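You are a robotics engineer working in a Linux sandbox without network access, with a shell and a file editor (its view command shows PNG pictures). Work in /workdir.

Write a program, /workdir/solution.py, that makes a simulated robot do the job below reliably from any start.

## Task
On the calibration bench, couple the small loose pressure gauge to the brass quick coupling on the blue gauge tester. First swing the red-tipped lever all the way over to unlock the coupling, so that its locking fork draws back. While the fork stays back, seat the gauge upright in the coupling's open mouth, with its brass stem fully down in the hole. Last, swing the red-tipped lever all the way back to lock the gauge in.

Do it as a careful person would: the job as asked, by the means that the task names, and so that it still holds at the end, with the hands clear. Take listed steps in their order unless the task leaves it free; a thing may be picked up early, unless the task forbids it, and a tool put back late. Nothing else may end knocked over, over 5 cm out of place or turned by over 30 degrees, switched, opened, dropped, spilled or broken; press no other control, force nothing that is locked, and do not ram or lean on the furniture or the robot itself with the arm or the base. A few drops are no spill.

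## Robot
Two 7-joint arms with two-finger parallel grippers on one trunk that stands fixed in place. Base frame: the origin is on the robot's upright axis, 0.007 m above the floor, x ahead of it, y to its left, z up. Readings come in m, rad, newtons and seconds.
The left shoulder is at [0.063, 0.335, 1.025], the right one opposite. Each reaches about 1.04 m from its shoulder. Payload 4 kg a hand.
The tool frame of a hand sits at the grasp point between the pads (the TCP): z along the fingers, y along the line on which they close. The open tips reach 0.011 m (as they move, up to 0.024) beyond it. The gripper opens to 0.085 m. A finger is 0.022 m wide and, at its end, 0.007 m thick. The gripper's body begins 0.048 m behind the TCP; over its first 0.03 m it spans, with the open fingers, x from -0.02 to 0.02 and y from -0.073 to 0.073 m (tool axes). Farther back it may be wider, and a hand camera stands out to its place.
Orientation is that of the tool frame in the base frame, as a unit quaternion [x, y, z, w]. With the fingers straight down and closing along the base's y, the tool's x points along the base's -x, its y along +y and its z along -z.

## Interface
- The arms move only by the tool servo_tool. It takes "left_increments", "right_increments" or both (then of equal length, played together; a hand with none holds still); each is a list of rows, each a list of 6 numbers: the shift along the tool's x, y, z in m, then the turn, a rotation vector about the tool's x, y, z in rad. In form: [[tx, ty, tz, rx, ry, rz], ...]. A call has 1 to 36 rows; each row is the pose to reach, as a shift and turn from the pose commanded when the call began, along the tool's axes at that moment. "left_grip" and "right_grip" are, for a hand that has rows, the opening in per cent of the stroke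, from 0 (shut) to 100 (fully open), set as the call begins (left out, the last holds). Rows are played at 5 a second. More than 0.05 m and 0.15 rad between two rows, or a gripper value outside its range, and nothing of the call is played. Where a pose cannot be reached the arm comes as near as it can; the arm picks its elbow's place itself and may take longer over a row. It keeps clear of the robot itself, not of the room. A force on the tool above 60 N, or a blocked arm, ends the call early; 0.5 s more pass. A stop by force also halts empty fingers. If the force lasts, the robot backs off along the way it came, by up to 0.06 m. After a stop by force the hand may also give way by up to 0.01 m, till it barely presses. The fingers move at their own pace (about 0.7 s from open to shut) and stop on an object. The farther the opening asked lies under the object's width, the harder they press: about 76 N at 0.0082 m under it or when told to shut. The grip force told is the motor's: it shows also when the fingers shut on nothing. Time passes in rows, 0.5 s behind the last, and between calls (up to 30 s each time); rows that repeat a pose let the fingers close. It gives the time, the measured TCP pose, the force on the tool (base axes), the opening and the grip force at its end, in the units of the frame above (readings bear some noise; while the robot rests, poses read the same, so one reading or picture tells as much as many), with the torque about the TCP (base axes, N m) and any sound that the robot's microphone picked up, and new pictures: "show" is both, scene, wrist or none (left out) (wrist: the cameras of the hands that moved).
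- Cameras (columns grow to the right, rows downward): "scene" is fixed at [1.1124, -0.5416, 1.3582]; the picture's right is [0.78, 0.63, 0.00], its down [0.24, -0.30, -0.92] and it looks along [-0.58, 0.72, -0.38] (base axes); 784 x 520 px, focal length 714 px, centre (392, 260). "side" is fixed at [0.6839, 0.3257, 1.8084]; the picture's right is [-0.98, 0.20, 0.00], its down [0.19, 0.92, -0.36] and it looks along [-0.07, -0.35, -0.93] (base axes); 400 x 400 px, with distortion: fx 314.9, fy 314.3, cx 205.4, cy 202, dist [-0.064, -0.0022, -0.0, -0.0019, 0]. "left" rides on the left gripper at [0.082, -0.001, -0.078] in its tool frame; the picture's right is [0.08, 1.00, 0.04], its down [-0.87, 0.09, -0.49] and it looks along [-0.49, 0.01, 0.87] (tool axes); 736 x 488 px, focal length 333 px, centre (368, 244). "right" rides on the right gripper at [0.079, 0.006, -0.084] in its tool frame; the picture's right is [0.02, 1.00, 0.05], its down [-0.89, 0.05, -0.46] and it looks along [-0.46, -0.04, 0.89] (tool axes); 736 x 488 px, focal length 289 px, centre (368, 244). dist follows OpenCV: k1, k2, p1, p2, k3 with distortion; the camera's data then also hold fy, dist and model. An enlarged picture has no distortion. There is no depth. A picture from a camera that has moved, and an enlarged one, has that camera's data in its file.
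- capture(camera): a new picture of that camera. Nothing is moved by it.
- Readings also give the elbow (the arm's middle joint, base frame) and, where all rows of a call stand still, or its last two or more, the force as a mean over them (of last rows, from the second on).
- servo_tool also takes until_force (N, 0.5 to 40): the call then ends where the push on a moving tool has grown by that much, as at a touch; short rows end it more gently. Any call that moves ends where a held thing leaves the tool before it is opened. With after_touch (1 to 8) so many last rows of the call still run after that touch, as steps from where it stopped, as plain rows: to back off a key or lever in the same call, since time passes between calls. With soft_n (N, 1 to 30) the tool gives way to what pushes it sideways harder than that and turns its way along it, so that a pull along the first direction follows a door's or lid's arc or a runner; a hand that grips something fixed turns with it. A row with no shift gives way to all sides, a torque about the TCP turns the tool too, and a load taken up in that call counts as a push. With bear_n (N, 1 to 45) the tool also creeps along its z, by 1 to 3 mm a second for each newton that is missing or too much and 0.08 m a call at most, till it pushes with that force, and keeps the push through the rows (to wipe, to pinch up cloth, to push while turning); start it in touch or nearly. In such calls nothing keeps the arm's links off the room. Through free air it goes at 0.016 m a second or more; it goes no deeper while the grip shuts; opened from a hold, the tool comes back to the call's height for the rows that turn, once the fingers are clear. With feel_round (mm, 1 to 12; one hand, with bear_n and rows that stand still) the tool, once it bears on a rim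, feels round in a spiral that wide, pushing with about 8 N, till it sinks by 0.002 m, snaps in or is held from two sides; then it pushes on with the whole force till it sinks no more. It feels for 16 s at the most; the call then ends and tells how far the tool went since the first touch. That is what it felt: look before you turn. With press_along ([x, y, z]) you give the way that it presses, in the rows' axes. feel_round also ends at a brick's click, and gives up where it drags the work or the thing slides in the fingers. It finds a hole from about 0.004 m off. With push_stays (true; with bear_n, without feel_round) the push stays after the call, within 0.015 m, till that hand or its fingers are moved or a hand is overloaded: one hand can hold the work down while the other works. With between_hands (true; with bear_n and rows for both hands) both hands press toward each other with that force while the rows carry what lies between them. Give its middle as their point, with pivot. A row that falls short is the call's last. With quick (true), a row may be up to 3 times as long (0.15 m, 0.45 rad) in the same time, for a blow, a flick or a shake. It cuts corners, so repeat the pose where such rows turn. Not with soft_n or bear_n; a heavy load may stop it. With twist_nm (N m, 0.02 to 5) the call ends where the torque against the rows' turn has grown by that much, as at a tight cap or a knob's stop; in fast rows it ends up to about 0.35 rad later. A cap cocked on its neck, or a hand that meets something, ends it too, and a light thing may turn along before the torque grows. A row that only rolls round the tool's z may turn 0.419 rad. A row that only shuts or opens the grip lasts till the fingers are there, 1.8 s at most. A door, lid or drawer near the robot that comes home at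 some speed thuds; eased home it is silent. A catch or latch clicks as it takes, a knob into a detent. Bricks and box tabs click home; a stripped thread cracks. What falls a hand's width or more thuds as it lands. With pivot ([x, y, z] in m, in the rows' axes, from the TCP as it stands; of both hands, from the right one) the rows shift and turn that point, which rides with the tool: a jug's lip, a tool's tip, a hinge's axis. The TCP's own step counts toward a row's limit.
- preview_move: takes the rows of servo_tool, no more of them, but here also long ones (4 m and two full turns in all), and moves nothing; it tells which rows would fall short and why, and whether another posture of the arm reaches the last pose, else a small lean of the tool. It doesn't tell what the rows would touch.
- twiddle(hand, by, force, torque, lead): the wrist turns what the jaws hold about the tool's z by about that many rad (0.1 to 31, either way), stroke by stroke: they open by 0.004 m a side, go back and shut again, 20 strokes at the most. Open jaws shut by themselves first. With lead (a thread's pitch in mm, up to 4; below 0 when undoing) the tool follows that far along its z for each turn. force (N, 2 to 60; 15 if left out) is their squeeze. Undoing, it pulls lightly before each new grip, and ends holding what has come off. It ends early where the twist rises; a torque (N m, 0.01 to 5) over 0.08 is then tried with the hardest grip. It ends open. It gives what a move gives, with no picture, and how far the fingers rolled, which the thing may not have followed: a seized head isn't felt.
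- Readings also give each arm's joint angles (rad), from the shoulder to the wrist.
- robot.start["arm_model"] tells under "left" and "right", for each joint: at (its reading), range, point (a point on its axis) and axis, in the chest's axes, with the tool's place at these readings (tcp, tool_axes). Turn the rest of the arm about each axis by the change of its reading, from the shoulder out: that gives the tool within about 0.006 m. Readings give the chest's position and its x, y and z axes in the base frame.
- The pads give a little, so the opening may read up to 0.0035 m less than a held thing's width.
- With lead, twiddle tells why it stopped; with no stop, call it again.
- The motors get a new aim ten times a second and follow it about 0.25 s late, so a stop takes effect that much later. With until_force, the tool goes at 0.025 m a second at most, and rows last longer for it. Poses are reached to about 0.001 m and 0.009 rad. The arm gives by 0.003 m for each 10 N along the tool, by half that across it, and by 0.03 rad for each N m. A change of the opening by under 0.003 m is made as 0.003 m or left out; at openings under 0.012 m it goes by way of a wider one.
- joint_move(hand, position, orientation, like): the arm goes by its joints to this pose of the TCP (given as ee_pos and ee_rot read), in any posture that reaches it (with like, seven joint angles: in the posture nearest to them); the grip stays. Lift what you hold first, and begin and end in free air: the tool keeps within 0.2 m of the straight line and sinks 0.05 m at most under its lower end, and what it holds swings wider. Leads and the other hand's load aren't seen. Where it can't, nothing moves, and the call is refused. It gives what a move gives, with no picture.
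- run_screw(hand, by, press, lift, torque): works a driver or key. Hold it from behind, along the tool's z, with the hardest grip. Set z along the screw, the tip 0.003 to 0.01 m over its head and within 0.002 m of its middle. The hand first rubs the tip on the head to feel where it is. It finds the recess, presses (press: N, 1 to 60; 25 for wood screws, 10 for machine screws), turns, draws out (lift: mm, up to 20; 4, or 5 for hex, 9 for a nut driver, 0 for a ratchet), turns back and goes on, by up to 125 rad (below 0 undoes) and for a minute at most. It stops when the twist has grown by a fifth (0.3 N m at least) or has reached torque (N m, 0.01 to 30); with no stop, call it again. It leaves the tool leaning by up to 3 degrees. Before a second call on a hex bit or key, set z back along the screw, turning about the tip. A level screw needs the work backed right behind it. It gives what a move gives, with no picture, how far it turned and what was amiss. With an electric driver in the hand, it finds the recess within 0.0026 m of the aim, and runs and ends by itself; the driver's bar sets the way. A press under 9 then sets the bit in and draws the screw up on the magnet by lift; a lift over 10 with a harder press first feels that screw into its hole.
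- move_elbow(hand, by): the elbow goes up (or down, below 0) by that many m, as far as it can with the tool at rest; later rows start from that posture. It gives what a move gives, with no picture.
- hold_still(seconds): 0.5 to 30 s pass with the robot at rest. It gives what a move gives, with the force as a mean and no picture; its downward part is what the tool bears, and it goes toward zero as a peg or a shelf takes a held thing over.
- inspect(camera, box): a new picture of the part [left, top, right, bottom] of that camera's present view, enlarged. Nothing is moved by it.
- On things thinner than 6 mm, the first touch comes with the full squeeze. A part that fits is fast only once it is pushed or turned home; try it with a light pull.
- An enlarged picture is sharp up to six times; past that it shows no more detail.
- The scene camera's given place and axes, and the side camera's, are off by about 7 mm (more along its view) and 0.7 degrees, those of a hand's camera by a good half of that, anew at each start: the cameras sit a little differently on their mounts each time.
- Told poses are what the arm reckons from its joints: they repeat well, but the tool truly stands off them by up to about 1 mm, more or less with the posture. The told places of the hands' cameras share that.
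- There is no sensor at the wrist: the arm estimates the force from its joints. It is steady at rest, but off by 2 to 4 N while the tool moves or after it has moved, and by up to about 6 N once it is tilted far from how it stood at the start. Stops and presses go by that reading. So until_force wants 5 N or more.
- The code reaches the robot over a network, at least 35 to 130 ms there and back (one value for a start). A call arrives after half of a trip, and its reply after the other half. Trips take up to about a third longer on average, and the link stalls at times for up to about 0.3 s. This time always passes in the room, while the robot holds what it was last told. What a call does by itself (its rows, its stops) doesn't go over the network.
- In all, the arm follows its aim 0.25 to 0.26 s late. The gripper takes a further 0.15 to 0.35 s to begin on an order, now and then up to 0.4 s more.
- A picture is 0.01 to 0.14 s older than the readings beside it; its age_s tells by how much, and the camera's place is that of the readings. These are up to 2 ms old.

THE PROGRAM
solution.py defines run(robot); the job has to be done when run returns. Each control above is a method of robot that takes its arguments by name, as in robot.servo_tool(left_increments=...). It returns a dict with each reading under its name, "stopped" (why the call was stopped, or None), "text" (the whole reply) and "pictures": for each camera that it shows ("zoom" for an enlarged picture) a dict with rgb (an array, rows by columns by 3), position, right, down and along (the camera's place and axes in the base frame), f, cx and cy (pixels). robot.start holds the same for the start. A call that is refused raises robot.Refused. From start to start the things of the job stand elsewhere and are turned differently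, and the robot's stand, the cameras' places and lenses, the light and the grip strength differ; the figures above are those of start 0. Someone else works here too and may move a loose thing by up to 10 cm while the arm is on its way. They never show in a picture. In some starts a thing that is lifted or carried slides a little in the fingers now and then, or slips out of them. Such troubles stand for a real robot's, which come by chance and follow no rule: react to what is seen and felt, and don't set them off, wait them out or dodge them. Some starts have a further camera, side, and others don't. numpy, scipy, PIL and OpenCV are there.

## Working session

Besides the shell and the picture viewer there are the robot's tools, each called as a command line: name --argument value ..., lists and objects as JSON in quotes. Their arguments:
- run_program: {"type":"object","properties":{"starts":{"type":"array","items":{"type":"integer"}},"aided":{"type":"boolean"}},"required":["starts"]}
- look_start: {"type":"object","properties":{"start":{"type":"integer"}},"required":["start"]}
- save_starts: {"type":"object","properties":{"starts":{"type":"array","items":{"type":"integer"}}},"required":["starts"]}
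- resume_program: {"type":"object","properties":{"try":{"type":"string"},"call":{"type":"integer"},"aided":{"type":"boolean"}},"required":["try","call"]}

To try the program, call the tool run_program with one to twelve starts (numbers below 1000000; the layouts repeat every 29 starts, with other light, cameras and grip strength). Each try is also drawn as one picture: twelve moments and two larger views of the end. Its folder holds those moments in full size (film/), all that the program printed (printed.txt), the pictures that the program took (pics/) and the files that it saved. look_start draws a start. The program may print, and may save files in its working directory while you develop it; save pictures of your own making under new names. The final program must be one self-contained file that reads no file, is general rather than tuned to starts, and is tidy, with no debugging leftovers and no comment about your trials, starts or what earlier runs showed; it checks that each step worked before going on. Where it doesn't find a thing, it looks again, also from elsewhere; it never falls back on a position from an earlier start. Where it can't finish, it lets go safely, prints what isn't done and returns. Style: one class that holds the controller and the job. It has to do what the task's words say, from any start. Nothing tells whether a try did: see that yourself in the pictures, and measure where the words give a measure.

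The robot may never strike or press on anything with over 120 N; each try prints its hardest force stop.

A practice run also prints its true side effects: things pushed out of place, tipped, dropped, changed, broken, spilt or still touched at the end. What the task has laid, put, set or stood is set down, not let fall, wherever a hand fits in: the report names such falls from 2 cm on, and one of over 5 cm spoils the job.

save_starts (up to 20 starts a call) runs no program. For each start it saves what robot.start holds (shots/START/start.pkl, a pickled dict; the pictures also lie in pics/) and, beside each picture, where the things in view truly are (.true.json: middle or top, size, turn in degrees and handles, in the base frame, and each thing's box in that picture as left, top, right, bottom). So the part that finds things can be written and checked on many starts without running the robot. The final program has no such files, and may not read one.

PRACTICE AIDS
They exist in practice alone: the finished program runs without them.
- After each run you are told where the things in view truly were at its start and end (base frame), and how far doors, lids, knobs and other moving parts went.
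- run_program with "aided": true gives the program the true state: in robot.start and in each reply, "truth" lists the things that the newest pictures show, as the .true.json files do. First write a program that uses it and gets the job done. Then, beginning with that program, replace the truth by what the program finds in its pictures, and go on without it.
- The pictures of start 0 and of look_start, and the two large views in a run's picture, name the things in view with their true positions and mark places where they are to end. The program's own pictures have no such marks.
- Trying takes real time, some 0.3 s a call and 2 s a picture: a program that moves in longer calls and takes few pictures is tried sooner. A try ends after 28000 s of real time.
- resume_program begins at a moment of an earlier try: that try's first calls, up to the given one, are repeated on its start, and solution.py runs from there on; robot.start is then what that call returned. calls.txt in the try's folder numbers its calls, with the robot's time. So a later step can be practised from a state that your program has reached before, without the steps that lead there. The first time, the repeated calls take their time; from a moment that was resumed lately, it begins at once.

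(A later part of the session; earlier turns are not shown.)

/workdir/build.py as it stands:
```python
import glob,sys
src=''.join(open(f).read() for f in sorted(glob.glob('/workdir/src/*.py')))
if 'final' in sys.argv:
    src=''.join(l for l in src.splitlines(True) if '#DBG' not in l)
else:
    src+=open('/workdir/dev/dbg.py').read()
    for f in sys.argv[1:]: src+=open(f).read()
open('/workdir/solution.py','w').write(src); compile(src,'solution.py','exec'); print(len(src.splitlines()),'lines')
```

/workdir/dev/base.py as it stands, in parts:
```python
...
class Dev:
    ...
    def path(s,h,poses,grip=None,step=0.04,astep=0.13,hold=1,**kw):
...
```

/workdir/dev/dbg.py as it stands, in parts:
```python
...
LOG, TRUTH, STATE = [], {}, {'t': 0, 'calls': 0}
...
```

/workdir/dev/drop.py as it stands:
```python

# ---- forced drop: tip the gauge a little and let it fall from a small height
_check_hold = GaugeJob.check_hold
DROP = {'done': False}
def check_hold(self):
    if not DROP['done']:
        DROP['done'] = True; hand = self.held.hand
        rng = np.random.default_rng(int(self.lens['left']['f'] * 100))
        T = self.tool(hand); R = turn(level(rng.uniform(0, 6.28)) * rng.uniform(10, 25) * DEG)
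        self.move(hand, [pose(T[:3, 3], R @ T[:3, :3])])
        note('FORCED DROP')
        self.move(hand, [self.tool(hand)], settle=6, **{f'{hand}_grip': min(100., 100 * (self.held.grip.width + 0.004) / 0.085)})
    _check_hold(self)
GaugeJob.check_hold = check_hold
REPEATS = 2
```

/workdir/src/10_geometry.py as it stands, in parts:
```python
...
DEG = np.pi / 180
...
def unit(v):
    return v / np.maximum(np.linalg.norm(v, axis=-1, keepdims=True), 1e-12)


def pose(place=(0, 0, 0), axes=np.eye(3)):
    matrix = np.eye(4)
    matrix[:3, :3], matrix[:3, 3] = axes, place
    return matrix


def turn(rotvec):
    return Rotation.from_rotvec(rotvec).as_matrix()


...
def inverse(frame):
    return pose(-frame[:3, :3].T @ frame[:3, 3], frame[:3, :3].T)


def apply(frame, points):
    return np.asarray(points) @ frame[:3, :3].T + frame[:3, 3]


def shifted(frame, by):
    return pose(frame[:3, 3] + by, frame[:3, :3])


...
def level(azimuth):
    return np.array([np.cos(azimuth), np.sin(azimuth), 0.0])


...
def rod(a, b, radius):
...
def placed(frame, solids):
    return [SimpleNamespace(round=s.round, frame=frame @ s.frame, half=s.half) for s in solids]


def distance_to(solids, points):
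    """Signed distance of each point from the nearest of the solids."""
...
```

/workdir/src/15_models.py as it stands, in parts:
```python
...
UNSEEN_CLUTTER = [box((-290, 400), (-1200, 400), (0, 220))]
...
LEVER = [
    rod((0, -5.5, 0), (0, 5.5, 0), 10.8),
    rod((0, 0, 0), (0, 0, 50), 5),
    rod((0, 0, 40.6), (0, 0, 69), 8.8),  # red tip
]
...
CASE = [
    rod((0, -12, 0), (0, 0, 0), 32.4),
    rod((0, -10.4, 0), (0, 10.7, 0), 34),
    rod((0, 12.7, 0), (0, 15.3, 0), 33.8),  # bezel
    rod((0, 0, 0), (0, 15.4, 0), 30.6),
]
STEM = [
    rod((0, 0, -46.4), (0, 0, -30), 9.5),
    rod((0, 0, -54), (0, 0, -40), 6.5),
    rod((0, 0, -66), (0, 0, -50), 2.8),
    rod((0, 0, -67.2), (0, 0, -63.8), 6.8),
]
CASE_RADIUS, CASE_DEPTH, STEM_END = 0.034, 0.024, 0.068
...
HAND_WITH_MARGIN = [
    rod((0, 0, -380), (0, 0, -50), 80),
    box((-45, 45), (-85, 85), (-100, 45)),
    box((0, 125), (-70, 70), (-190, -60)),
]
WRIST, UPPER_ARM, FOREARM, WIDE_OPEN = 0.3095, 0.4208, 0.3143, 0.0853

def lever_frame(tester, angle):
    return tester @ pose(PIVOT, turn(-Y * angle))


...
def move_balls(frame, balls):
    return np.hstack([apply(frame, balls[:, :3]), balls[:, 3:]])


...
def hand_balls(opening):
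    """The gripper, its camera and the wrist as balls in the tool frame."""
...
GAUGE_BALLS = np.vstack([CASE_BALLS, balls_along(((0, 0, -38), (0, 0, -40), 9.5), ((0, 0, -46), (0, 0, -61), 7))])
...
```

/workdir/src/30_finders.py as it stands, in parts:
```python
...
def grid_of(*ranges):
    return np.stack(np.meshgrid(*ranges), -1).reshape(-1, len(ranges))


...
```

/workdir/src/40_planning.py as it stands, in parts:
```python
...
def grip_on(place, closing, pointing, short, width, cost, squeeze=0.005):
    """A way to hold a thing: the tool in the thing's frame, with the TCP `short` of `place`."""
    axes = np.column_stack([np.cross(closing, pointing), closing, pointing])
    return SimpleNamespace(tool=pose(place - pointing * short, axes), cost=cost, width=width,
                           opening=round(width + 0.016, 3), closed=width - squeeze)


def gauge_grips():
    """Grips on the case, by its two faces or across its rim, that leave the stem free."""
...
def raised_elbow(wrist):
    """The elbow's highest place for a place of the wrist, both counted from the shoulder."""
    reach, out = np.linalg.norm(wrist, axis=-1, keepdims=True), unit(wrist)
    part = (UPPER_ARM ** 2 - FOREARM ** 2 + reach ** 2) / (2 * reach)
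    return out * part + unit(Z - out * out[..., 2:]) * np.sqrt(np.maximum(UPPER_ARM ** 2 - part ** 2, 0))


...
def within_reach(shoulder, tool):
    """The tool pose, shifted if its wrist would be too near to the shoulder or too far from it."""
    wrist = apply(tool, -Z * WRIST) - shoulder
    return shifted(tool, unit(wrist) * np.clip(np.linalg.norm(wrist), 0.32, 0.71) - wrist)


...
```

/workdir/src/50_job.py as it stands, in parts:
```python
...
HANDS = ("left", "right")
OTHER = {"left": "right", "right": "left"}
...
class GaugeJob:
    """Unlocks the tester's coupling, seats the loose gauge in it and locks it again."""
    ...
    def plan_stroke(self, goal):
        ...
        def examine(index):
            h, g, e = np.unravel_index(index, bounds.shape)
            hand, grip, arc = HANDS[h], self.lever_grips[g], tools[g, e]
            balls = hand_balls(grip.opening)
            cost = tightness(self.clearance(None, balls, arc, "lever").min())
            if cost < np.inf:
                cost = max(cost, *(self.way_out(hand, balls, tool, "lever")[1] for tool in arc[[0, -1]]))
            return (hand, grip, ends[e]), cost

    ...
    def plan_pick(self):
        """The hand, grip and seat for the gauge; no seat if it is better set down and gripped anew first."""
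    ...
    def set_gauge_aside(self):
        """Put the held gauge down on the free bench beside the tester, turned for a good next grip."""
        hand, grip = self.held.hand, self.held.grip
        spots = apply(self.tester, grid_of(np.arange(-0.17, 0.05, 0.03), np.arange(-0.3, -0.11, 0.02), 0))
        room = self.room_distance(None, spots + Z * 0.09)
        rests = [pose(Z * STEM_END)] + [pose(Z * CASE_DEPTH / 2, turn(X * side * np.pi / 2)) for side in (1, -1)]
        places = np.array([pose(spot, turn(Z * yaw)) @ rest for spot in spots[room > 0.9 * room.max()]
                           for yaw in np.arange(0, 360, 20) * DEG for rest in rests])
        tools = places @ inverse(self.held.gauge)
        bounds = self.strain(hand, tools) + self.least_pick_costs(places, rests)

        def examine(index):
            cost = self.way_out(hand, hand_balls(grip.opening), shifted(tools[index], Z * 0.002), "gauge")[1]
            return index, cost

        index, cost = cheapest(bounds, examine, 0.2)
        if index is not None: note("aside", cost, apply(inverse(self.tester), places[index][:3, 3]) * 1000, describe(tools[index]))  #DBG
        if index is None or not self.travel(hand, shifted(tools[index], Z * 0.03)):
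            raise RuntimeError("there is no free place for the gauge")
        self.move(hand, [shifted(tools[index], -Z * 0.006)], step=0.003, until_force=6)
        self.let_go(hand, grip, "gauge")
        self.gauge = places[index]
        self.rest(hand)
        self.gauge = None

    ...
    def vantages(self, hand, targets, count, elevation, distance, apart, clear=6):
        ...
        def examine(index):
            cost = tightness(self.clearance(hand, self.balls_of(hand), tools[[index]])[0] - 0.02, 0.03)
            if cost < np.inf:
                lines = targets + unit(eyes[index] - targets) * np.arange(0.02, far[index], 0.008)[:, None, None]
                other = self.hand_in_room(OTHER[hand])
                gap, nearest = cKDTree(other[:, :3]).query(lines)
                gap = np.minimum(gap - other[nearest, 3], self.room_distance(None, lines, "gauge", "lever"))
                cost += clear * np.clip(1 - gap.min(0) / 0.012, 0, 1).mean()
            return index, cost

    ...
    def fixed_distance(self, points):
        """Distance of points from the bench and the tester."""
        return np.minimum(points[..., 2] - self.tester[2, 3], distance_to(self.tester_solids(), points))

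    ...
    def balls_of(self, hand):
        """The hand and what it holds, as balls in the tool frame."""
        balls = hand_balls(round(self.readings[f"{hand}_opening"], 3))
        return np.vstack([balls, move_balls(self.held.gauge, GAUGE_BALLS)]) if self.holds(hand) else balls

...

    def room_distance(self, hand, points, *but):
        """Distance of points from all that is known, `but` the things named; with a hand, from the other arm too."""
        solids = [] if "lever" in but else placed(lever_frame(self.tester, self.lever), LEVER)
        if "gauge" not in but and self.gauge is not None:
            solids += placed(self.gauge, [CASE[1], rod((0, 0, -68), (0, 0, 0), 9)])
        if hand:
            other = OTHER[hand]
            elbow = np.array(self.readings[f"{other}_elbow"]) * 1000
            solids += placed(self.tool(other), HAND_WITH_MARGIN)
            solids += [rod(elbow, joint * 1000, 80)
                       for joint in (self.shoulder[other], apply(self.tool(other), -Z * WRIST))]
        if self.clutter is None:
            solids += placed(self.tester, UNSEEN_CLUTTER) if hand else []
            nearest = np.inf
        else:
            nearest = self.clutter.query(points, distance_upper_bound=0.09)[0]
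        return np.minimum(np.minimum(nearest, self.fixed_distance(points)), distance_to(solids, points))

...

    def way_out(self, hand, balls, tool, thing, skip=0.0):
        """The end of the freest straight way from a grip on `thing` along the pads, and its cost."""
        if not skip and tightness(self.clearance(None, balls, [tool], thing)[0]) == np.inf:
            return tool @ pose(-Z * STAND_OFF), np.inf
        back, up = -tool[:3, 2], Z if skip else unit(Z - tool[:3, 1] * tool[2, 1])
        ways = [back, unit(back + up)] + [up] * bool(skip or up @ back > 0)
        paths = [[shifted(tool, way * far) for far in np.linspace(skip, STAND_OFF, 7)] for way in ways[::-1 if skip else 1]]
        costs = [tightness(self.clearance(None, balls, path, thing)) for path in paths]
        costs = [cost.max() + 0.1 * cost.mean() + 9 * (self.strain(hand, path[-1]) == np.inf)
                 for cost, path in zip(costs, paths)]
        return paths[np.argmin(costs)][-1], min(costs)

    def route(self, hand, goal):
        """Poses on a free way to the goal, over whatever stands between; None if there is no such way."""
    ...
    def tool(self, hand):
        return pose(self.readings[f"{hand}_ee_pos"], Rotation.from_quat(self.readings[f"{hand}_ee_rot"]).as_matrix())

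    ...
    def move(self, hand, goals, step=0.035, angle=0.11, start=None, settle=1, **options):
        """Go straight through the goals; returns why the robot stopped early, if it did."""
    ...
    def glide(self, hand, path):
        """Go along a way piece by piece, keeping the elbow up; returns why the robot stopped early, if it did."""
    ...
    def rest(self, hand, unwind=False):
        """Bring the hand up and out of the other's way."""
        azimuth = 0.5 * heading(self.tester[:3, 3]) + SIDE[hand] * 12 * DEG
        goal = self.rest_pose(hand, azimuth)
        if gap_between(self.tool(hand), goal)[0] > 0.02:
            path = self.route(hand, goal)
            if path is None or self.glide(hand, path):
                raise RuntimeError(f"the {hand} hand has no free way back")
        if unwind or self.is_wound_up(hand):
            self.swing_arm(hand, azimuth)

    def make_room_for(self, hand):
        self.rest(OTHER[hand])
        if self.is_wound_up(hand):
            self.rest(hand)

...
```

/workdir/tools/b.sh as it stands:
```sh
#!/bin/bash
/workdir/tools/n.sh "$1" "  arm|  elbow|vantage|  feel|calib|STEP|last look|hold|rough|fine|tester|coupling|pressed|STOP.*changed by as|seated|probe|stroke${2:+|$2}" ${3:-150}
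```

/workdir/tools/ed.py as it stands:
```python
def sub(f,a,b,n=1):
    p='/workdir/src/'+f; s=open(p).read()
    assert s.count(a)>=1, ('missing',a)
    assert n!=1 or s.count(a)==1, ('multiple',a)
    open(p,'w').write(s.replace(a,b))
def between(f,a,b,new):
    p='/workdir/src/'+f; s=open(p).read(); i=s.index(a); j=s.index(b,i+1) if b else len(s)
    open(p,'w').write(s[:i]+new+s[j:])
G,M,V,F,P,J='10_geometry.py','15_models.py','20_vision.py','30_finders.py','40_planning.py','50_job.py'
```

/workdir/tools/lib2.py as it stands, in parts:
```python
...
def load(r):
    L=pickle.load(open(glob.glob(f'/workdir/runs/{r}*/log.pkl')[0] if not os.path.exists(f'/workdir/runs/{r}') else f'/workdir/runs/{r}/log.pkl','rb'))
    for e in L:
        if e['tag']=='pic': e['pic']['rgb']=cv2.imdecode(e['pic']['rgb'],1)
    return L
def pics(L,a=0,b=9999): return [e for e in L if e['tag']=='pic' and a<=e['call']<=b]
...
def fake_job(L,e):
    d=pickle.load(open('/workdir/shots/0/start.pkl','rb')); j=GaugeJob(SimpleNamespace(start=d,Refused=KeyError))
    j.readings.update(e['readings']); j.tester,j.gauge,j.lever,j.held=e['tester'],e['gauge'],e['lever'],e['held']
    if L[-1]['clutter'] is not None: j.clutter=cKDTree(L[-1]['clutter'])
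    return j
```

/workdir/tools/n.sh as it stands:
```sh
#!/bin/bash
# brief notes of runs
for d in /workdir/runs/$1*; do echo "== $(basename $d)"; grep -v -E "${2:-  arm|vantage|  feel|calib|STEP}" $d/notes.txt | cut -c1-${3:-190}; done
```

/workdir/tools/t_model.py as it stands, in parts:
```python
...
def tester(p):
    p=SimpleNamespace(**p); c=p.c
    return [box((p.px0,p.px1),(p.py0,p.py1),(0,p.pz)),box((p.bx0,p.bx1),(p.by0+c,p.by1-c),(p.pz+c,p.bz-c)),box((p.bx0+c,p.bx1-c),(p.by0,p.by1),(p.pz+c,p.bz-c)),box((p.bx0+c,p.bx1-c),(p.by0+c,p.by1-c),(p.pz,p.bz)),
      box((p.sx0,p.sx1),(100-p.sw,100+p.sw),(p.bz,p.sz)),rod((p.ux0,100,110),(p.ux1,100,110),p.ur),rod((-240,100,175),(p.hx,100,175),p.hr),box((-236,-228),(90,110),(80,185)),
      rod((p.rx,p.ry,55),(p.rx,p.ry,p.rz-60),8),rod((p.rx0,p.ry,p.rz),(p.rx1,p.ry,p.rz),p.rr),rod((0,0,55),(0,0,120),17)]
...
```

View /workdir/v/m.png

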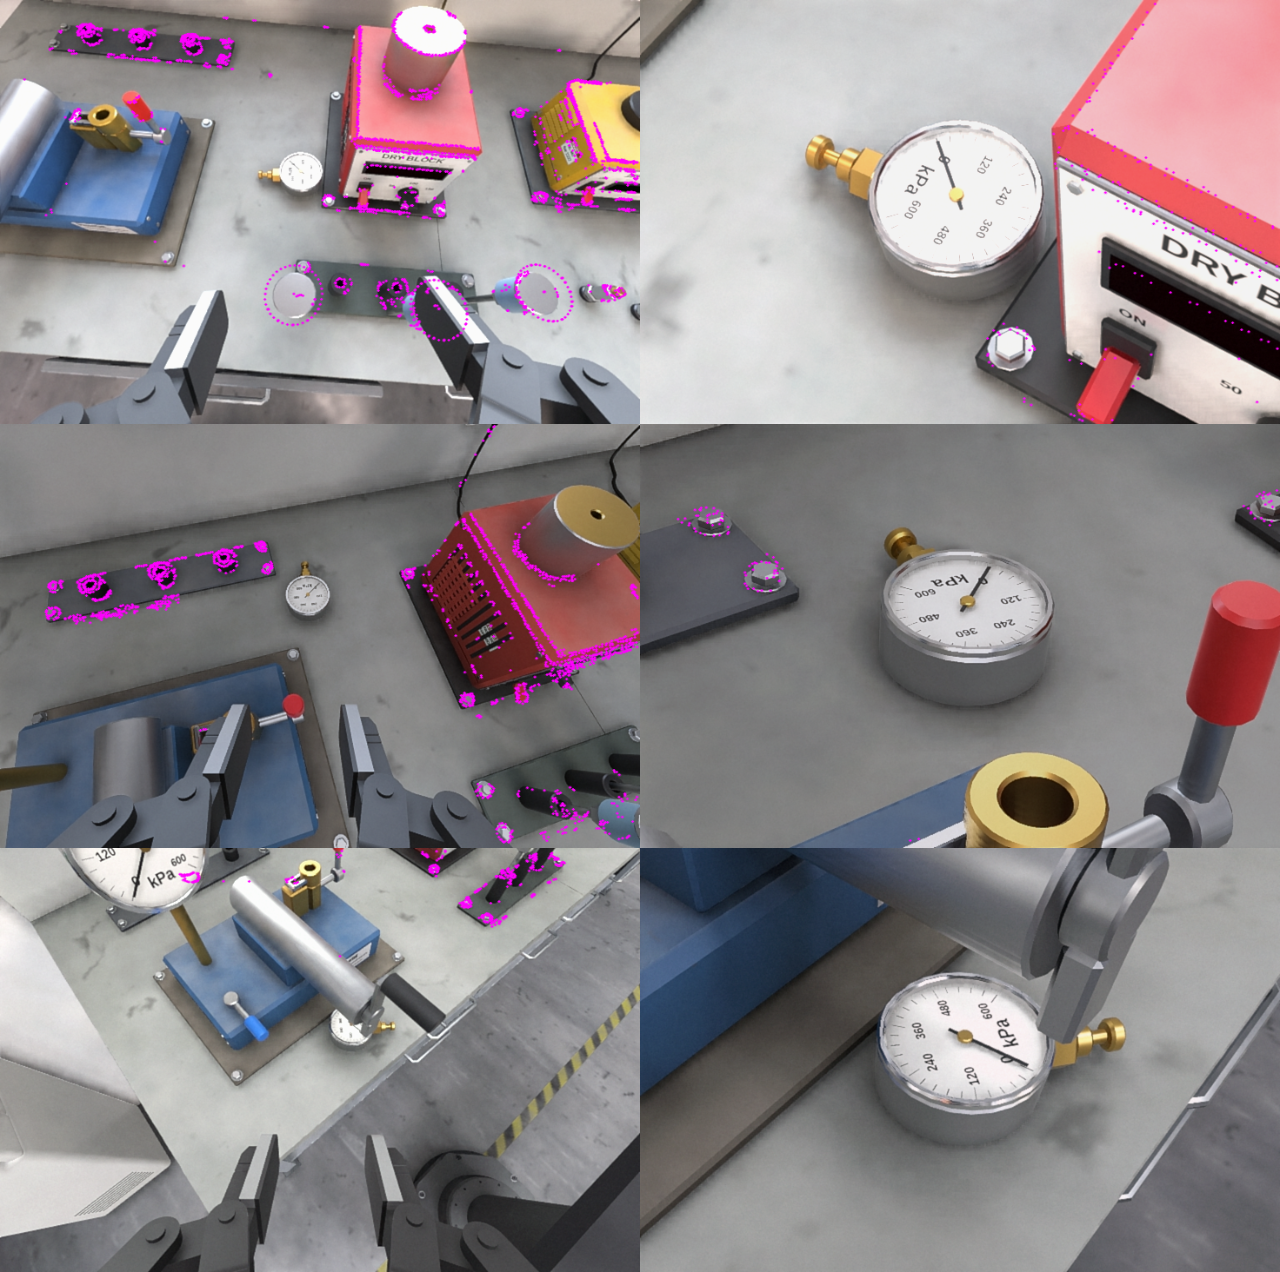

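```bash
cd /workdir/tools; cat > /tmp/e.py <<'E'
from ed import *
between(J,'    def room_distance(','    def way_out(','''    def room_distance(self, points, *but):
        """Distance of points from all that is known to stand about, `but` the things named."""
        solids = [] if "lever" in but else placed(lever_frame(self.tester, self.lever), LEVER)
        if "gauge" not in but and self.gauge is not None:
            solids += placed(self.gauge, [CASE[1], rod((0, 0, -68), (0, 0, 0), 9)])
        nearest = np.minimum(self.fixed_distance(points), distance_to(solids, points))
        if self.clutter is None:
            return nearest
        return np.minimum(nearest, self.clutter.query(points, distance_upper_bound=0.09)[0])

    def clearance(self, hand, balls, tools, thing=None):
        """For each tool pose, the least gap that these balls and the forearm keep from the room.

        A hand at work on a `thing` may touch it; any other also keeps off the other arm and what is not yet seen.
        """
        tools = np.asarray(tools)
        wrists = tools[:, :3, 3] - tools[:, :3, 2] * WRIST - self.shoulder[hand]
        centres = np.hstack([balls[:, :3] @ tools[:, :3, :3].transpose(0, 2, 1) + tools[:, None, :3, 3],
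                             self.shoulder[hand] + np.linspace(wrists, raised_elbow(wrists), 8, axis=1)])
        gaps = self.room_distance(centres, thing)
        if thing is None:
            other = OTHER[hand]
            solids = placed(self.tool(other), HAND_WITH_MARGIN)
            solids += [rod(np.array(self.readings[f"{other}_elbow"]) * 1000, joint * 1000, 80)
                       for joint in (self.shoulder[other], apply(self.tool(other), -Z * WRIST))]
            solids += placed(self.tester, UNSEEN_CLUTTER if self.clutter is None else [])
            gaps = np.minimum(gaps, distance_to(solids, centres))
        return (gaps - np.r_[balls[:, 3], [FOREARM_RADIUS] * 8]).min(1)

''')
sub(J,'self.clearance(None, ','self.clearance(hand, ',0)
sub(J,'self.room_distance(None, ','self.room_distance(',0)
sub(M,'WRIST, UPPER_ARM, FOREARM, WIDE_OPEN = 0.3095, 0.4208, 0.3143, 0.0853','WRIST, UPPER_ARM, FOREARM, FOREARM_RADIUS, WIDE_OPEN = 0.3095, 0.4208, 0.3143, 0.055, 0.0853')
sub(J,'''            path = self.route(hand, goal)
            if path is None or self.glide(hand, path):
                raise RuntimeError(f"the {hand} hand has no free way back")
''','''            path = self.route(hand, goal)
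            if path is None or self.glide(hand, path):
                self.edge_away(hand)
                raise RuntimeError(f"the {hand} hand has no free way back")
''')
sub(J,'''    def make_room_for(self, hand):''','''    def edge_away(self, hand):
        """Take a short step in the direction that gives the hand the most room."""
        paths = [[within_reach(self.shoulder[hand], shifted(self.tool(hand), way * far)) for far in (0.01, 0.02, 0.03)]
                 for way in unit(grid_of(*3 * [(-1, 0, 1)]))]
        freest = max(paths, key=lambda path: self.clearance(hand, self.balls_of(hand), path).sum())
        self.move(hand, freest, step=0.005, until_force=10)

    def make_room_for(self, hand):''')
E
python3 - < /tmp/e.py; cd ..; cat > tools/mc.py <<'E'
import sys; sys.path.insert(0,'tools')
from lib2 import *
import lib2
from multiprocessing import Pool
lib2.note=lambda *a:None
def wide(sw=180,sl=45,stem=False):
    grips = []
    for side, swing in grid_of((1, -1), np.arange(-sw, min(sw+1,180), 10) * DEG):
        grips += [grip_on(0 * X, Y * side, turn(Y * swing) @ -Z, short, CASE_DEPTH, cost)
                  for short, cost in ((0.005, 0.0), (0.018, 0.8))]
        for slant in np.arange(-sl, sl+1, 15) * DEG:
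            spin, cost = turn(Y * slant), 1.0 + 2 * slant ** 2
            grips += [grip_on(0 * X, spin @ X * side, spin @ turn(X * swing) @ -Z, short, 2 * CASE_RADIUS,
                              cost + 40 * short) for short in (0.002, 0.007 + 0.008 * np.sin(swing) ** 2)]
    grips=[grip for grip in grips if distance_to(STEM, apply(grip.tool, hand_balls(grip.opening)[:, :3])).min() > 0.01]
    if stem:
        for side, swing,up in grid_of((1, -1), np.arange(-180, 180, 10) * DEG,(1,-1)):
          for slant in np.arange(-sl, sl+1, 15) * DEG:
            spin=turn(Y*slant); p=spin @ turn(X * swing) @ -Z
            if -0.6<p[1]*up<0.01: grips.append(grip_on(Y*up*0.007, spin @ X * side, p, 0.005, 2 * CASE_RADIUS, 3))
    return grips
SETS={'now':gauge_grips(),'full':wide(),'full60':wide(180,60),'high':wide(180,60,True)}
def one(r):
    L=load(r); e=[p for p in pics(L) if p['gauge'] is not None][0]; j=fake_job(L,e); j.lever=0; j.held=None
    rng=np.random.default_rng(1); out=[]; g0=e['gauge']
    cands=[[p for p in L if p['tag']=='fine'][-1]['frame']] if r.startswith('024') else []
    while len(cands)<8 and not r.startswith('024'):
        p=g0[:3,3]+level(rng.uniform(0,7))*rng.uniform(0.03,0.16); p[2]=j.tester[2,3]+0.012
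        g=pose(p,turn(Z*rng.uniform(0,7))@turn(X*np.pi/2)); j.gauge=None
        b=move_balls(shifted(g,Z*0.003),GAUGE_BALLS)
        if (j.room_distance(b[:,:3])-b[:,3]).min()>0.001 and apply(inverse(j.tester),p)[0]>-0.27: cands.append(g)
    for g in cands:
        row=[]
        for k,G in SETS.items():
            j.gauge_grips=G; j.gauge=g; t=time.time()
            try: pl=j.plan_pick(); row.append(1+(pl[2] is None))
            except RuntimeError: row.append(0)
        out.append(row+[time.time()-t])
    return r,out
if __name__=='__main__':
    print({k:len(v) for k,v in SETS.items()})
    R=[os.path.basename(r) for r in sorted(glob.glob('runs/02[012]_*'))]+['024_start28','024_start30','024_start32']
    A=[]
    for r,o in Pool(os.cpu_count()).imap(one,R):
        if r.startswith('024'): print(r,o)
        else: A+=o
    A=np.array(A); print('none',(A[:,:-1]==0).mean(0),'regrip',(A[:,:-1]==2).mean(0),'time',A[:,-1].mean(),A[:,-1].max())
E
nproc; time OMP_NUM_THREADS=1 OPENBLAS_NUM_THREADS=1 timeout 560 python3 tools/mc.py
```

```text
2
{'now': 736, 'full': 990, 'full60': 1050, 'high': 1338}
024_start28 [[0, 0, 0, 2, 0.14628982543945312]]
024_start30 [[0, 0, 0, 0, 0.06298708915710449]]
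024_start32 [[0, 0, 0, 0, 0.3287169933319092]]
none [0.3083 0.2333 0.225  0.1833] regrip [0.0917 0.1667 0.1167 0.15  ] time 0.656265922387441 3.383688449859619<string>:15: RuntimeWarning: invalid value encountered in arccos

real	2m11.045s
user	4m18.060s
sys	0m0.316s
```

```bash
cd /workdir; python3 - <<'E'
s=open('tools/mc.py').read()
s=s.replace("SETS={'now':gauge_grips(),'full':wide(),'full60':wide(180,60),'high':wide(180,60,True)}","""def stems():
    G=[grip_on(-Z*0.05, X*side, turn(X*swing)@Z, short, 0.019, 4) for side,swing,short in grid_of((1,-1),np.arange(-130,131,10)*DEG,(0.008,0.012,0.016,0.02))]
    return [g for g in G if (distance_to(CASE, apply(g.tool, hand_balls(0.019)[:, :3]))-hand_balls(0.019)[:,3]).min()>0.001]
H=wide(180,60,True)
SETS={'high':H,'stem':H+stems()}""")
s=s.replace("out.append(row+[time.time()-t])","""out.append(row+[time.time()-t])
        if row[-1]==0:
            T=g@[x.tool for x in G]; print(r,(apply(inverse(j.tester),g[:3,3])*1000).round(),g[:2,3].round(2),'far',[round(float(np.linalg.norm((g[:3,3]-j.shoulder[h])[:2])),2) for h in HANDS])""")
open('tools/mc.py','w').write(s)
E
time OMP_NUM_THREADS=1 OPENBLAS_NUM_THREADS=1 timeout 560 python3 tools/mc.py
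```

```text
{'high': 1338, 'stem': 1496}
021_start12 [  49. -274.   12.] [ 0.91 -0.09] far [0.94, 0.88]
021_start12 [  29. -248.   12.] [ 0.88 -0.07] far [0.91, 0.87]
021_start12 [-118. -335.   12.] [ 0.75 -0.17] far [0.85, 0.71]
021_start13 [ 109. -203.   12.] [ 1.02 -0.15] far [1.08, 0.98]
021_start13 [ 118. -267.   12.] [ 1.03 -0.21] far [1.11, 0.98]
021_start13 [ 169. -202.   12.] [ 1.08 -0.15] far [1.13, 1.04]
021_start13 [  -3. -233.   12.] [ 0.91 -0.18] far [0.99, 0.86]
021_start13 [ 154. -173.   12.] [ 1.07 -0.12] far [1.1, 1.03]
021_start16 [ 133. -114.   12.] [ 1.02 -0.05] far [1.03, 1.0]
021_start16 [ 139. -178.   12.] [ 1.03 -0.11] far [1.06, 0.99]
021_start16 [ 192. -116.   12.] [ 1.08 -0.05] far [1.08, 1.06]
021_start16 [180. -86.  12.] [ 1.06 -0.02] far [1.06, 1.05]
021_start16 [ 137. -221.   12.] [ 1.02 -0.15] far [1.08, 0.98]
024_start32 [-200.   90.    7.] [0.61 0.22] far [0.56, 0.78]
020_start5 [  47. -179.   12.] [ 0.97 -0.07] far [1.0, 0.95]
020_start5 [  59. -242.   12.] [ 0.98 -0.13] far [1.03, 0.94]
020_start5 [ 107. -175.   12.] [ 1.03 -0.07] far [1.05, 1.01]
020_start5 [  91. -147.   12.] [ 1.02 -0.04] far [1.03, 1.0]
022_start45 [ 132. -114.   12.] [ 1.02 -0.05] far [1.03, 1.0]
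022_start45 [ 137. -178.   12.] [ 1.02 -0.11] far [1.06, 0.99]
022_start45 [ 191. -116.   12.] [ 1.08 -0.05] far [1.08, 1.06]
022_start45 [179. -86.  12.] [ 1.06 -0.02] far [1.06, 1.05]
022_start45 [ 135. -221.   12.] [ 1.02 -0.15] far [1.08, 0.98]
024_start30 [ 174. -113.    7.] [1.02 0.13] far [0.98, 1.07]
024_start28 [[2, 2, 0.15378761291503906]]
024_start30 [[0, 0, 0.06778240203857422]]
024_start32 [[0, 0, 0.395815372467041]]
none [0.1833 0.1833] regrip [0.15 0.15] time 0.5071400205294291 2.11529541015625<string>:15: RuntimeWarning: invalid value encountered in arccos

real	1m14.188s
user	2m25.404s
sys	0m0.340s
```

```bash
cd /workdir/tools; cat > /tmp/e.py <<'E'
from ed import *
between(P,'    for side, swing in grid_of((1, -1), np.arange(-110','    return [grip for grip in grips','''    for side, swing in grid_of((1, -1), np.arange(-180, 180, 10) * DEG):
        grips += [grip_on(0 * X, Y * side, turn(Y * swing) @ -Z, short, CASE_DEPTH, cost)
                  for short, cost in ((0.005, 0.0), (0.018, 1.2))]
        pointing = turn(X * swing) @ -Z
        near_edge = -Y * np.sign(pointing[1]) * 0.007
        depths = [(0 * X, 0.002, 1.1), (0 * X, 0.007 + 0.008 * pointing[1] ** 2, 1.5), (near_edge, 0.005, 3.0)]
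        for slant in np.arange(-60, 61, 15) * DEG:
            spin = turn(Y * slant)
            grips += [grip_on(place, spin @ X * side, spin @ pointing, short, 2 * CASE_RADIUS, cost + 2 * slant ** 2)
                      for place, short, cost in depths]
''')
E
python3 - < /tmp/e.py; cd ..; python3 - <<'E'
s=open('dev/drop.py').read()
s=s.replace("R = turn(level(rng.uniform(0, 6.28)) * rng.uniform(10, 25) * DEG)","R = turn(T[:3, 2] * rng.choice([-1, 1]) * rng.uniform(10, 25) * DEG)")
s=s.replace("REPEATS = 2","""_find = GaugeJob.find_gauge
def find_gauge(self):
    if TRUTH['pressure gauge']['centre'][2] < 0.7: raise RuntimeError('on the floor')
    _find(self)
GaugeJob.find_gauge = find_gauge""")
open('dev/drop.py','w').write(s)
E
python3 build.py; tail -3 runs/024_start28/calls.txt
```

```text
1601 lines
174 335.1 s servo_tool
175 337.0 s servo_tool
176 339.5 s move_elbow
```

resume_program --try "024_start28" --call 173 --aided true

```text
start 28: the program crashed; ended at 332 s after 0 calls; force stops 0; side effects: none; picture: runs/025_start28/film.png
truly, at the start (base frame, m): gauge comparator port lock middle [0.892, -0.089, 0.933], turned to 80.0 degrees (shut 0.0, open 80.0); pressure gauge middle [0.927, -0.222, 0.893], turned 136.0 degrees; gauge comparator test port top [0.929, -0.036, 0.942], turned -94.0 degrees; gauge comparator screw pump middle [0.682, 0.084, 0.984], turned to -0.0 degrees (shut 0.0, open 3600.0); temperature probe middle [0.714, -0.28, 0.92], turned -79.0 degrees; temperature probe middle [0.702, -0.403, 0.92], turned -109.0 degrees
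truly, at the end (base frame, m): gauge comparator port lock middle [0.924, -0.092, 0.96], turned to 0.0 degrees (shut 0.0, open 80.0); pressure gauge middle [0.91, -0.262, 0.854], turned -180.0 degrees; gauge comparator test port top [0.929, -0.036, 0.942], turned -94.0 degrees; temperature probe middle [0.702, -0.403, 0.92], turned -109.0 degrees; temperature probe middle [0.716, -0.5, 0.92], turned -100.0 degrees; temperature probe middle [0.714, -0.28, 0.92], turned -79.0 degrees; dry block calibrator heat knob middle [0.854, -0.433, 0.894], turned to 0.0 degrees (shut 0.0, open 120.0); dry block calibrator power switch middle [0.855, -0.369, 0.892], turned to -0.0 degrees (shut 0.0, open 56.0); vibration sensor middle [0.726, -0.702, 0.866], turned -96.0 degrees; vibration calibrator power switch middle [0.868, -0.718, 0.884], turned to -0.0 degrees (shut 0.0, open 56.0); vibration sensor middle [0.7, -0.77, 0.866], turned -84.0 degrees
truly, parts that move: gauge comparator port lock turns from 0 (shut) to 80 (open) degrees: 80 at the start, 0 to 80 on the way, 0 at the end; gauge comparator screw pump turns from 0 (shut) to 3600 (open) degrees: -0 at the start, -0 to -0 on the way, -0 at the end; dry block calibrator power switch turns from 0 (shut) to 56 (open) degrees: -0 at the start, -0 to -0 on the way, -0 at the end; dry block calibrator heat knob turns from 0 (shut) to 120 (open) degrees: 0 at the start, 0 to 0 on the way, 0 at the end; gauge comparator locking fork slides from 0 (shut) to 18 (open) mm: 18 at the start, 0 to 18 on the way, 0 at the end; calibration bench gauges drawer slides from 0 (shut) to 326 (open) mm: 56 at the start, 56 to 56 on the way, 56 at the end; gauge comparator vent valve turns from 0 (shut) to 90 (open) degrees: 0 at the start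, 0 to 0 on the way, 0 at the end; vibration calibrator power switch turns from 0 (shut) to 56 (open) degrees: -0 at the start, -0 to -0 on the way, -0 at the end
Traceback (most recent call last):
  File "solution.py", line 1599, in run
    try: _run(robot)
         ~~~~^^^^^^^
  File "solution.py", line 1536, in run
    GaugeJob(robot).run()
    ~~~~~~~~^^^^^^^
  File "solution.py", line 788, in __init__
    self.lens = {hand: robot.start["pictures"][hand] for hand in HANDS}
                       ~~~~~~~~~~~~~~~~~~~~~~~^^^^^^
KeyError: 'left'
Traceback (most recent call last):
  File "solution.py", line 1599, in run
    try: _run(robot)
         ~~~~^^^^^^^
  File "solution.py", line 1536, in run
    GaugeJob(robot).run()
    ~~~~~~~~^^^^^^^
  File "solution.py", line 788, in __init__
    self.lens = {hand: robot.start["pictures"][hand] for hand in HANDS}
                       ~~~~~~~~~~~~~~~~~~~~~~~^^^^^^
KeyError: 'left'
```

```bash
cd /workdir; python3 - <<'E'
import pickle
d=pickle.load(open('shots/0/start.pkl','rb'))
import numpy as np
am={h:{'point':np.array(d['arm_model'][h]['point']).tolist()} for h in ('left','right')}
open('dev/resume.py','w').write(f'''

_init = GaugeJob.__init__
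def init(self, robot):
    r = dict(robot.servo_tool(left_increments=[[0.]*6]*5, right_increments=[[0.]*6]*5, left_grip=100, right_grip=100, show="wrist"))
    r["arm_model"] = {am!r}
    robot.start = r; _init(self, robot)
GaugeJob.__init__ = init
''')
E
python3 build.py dev/resume.py
```

```text
1609 lines
```

resume_program --try "024_start28" --call 173 --aided true

```text
start 28: the program ran to its end; ended at 732 s after 219 calls; force stops 0; side effects: none; picture: runs/026_start28/film.png
truly, at the start (base frame, m): gauge comparator port lock middle [0.892, -0.089, 0.933], turned to 80.0 degrees (shut 0.0, open 80.0); pressure gauge middle [0.927, -0.222, 0.893], turned 136.0 degrees; gauge comparator test port top [0.929, -0.036, 0.942], turned -94.0 degrees; gauge comparator screw pump middle [0.682, 0.084, 0.984], turned to -0.0 degrees (shut 0.0, open 3600.0); temperature probe middle [0.714, -0.28, 0.92], turned -79.0 degrees; temperature probe middle [0.702, -0.403, 0.92], turned -109.0 degrees
truly, at the end (base frame, m): gauge comparator port lock middle [0.892, -0.089, 0.933], turned to 80.0 degrees (shut 0.0, open 80.0); pressure gauge middle [0.927, -0.035, 0.993], turned -111.0 degrees; gauge comparator test port top [0.929, -0.036, 0.942], turned -94.0 degrees; temperature probe middle [0.702, -0.403, 0.92], turned -109.0 degrees; temperature probe middle [0.716, -0.5, 0.92], turned -100.0 degrees; temperature probe middle [0.714, -0.28, 0.92], turned -79.0 degrees
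truly, parts that move: gauge comparator port lock turns from 0 (shut) to 80 (open) degrees: 80 at the start, 0 to 80 on the way, 80 at the end; gauge comparator screw pump turns from 0 (shut) to 3600 (open) degrees: -0 at the start, -0 to -0 on the way, -0 at the end; dry block calibrator heat knob turns from 0 (shut) to 120 (open) degrees: 0 at the start, 0 to 0 on the way, 0 at the end; dry block calibrator power switch turns from 0 (shut) to 56 (open) degrees: -0 at the start, -0 to -0 on the way, -0 at the end; vibration calibrator power switch turns from 0 (shut) to 56 (open) degrees: -0 at the start, -0 to -0 on the way, -0 at the end; gauge comparator locking fork slides from 0 (shut) to 18 (open) mm: 0 at the start, 0 to 18 on the way, 18 at the end; calibration bench gauges drawer slides from 0 (shut) to 326 (open) mm: 56 at the start, 56 to 56 on the way, 56 at the end; gauge comparator vent valve turns from 0 (shut) to 90 (open) degrees: 0 at the start, 0 to 0 on the way, 0 at the end
```

```bash
cd /workdir; tools/b.sh 026_start28 | head -20; python3 build.py dev/drop.py
```

```text
== 026_start28
437/69 pick right 0.068 4.2 cost 19.7 (az -45 tilt 60 roll -0) seat False
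474/84 load 0.665 at [0.2 -244.1 69.9] tilt 90.0 yaw -0.00537 off [0.7 -0.6 -2.1] foot [0.7 -0.6 -2.1] | err [0.0 -1.4 -2.0] tilt 90 yaw 180.0
474/84 aside 8.6 [-170.0 -140.0 12.0] (az -45 tilt 60 roll -0)
557/127 pick right 0.068 2.7 cost 8.9 (az 42 tilt 26 roll 1) seat (az -2 tilt 69 roll -131)
574/137 load 0.669 at [-169.0 -141.0 69.8] tilt 87.1 yaw -4.1 off [0.5 0.4 -0.3] foot [0.5 0.4 -0.3] | err [0.6 -1.6 -2.9] tilt 90 yaw 180.0
582/143 load 0.599 at [1.3 0.7 220.6] tilt 0.544 yaw 65.3 off [1.0 0.5 -0.8] foot [1.0 0.5 -0.8] | err [3.0 -1.4 -1.2] tilt 5 yaw -111.0
596/154 held 0.568 at [-0.8 -0.5 202.0] tilt 4.6 yaw 67.8 off [-1.6 2.8 0.2] foot [-6.3 -0.0 0.4] stem 0.4 | err [-0.5 -0.3 0.3] tilt 5 yaw -111.0
1620 lines
```

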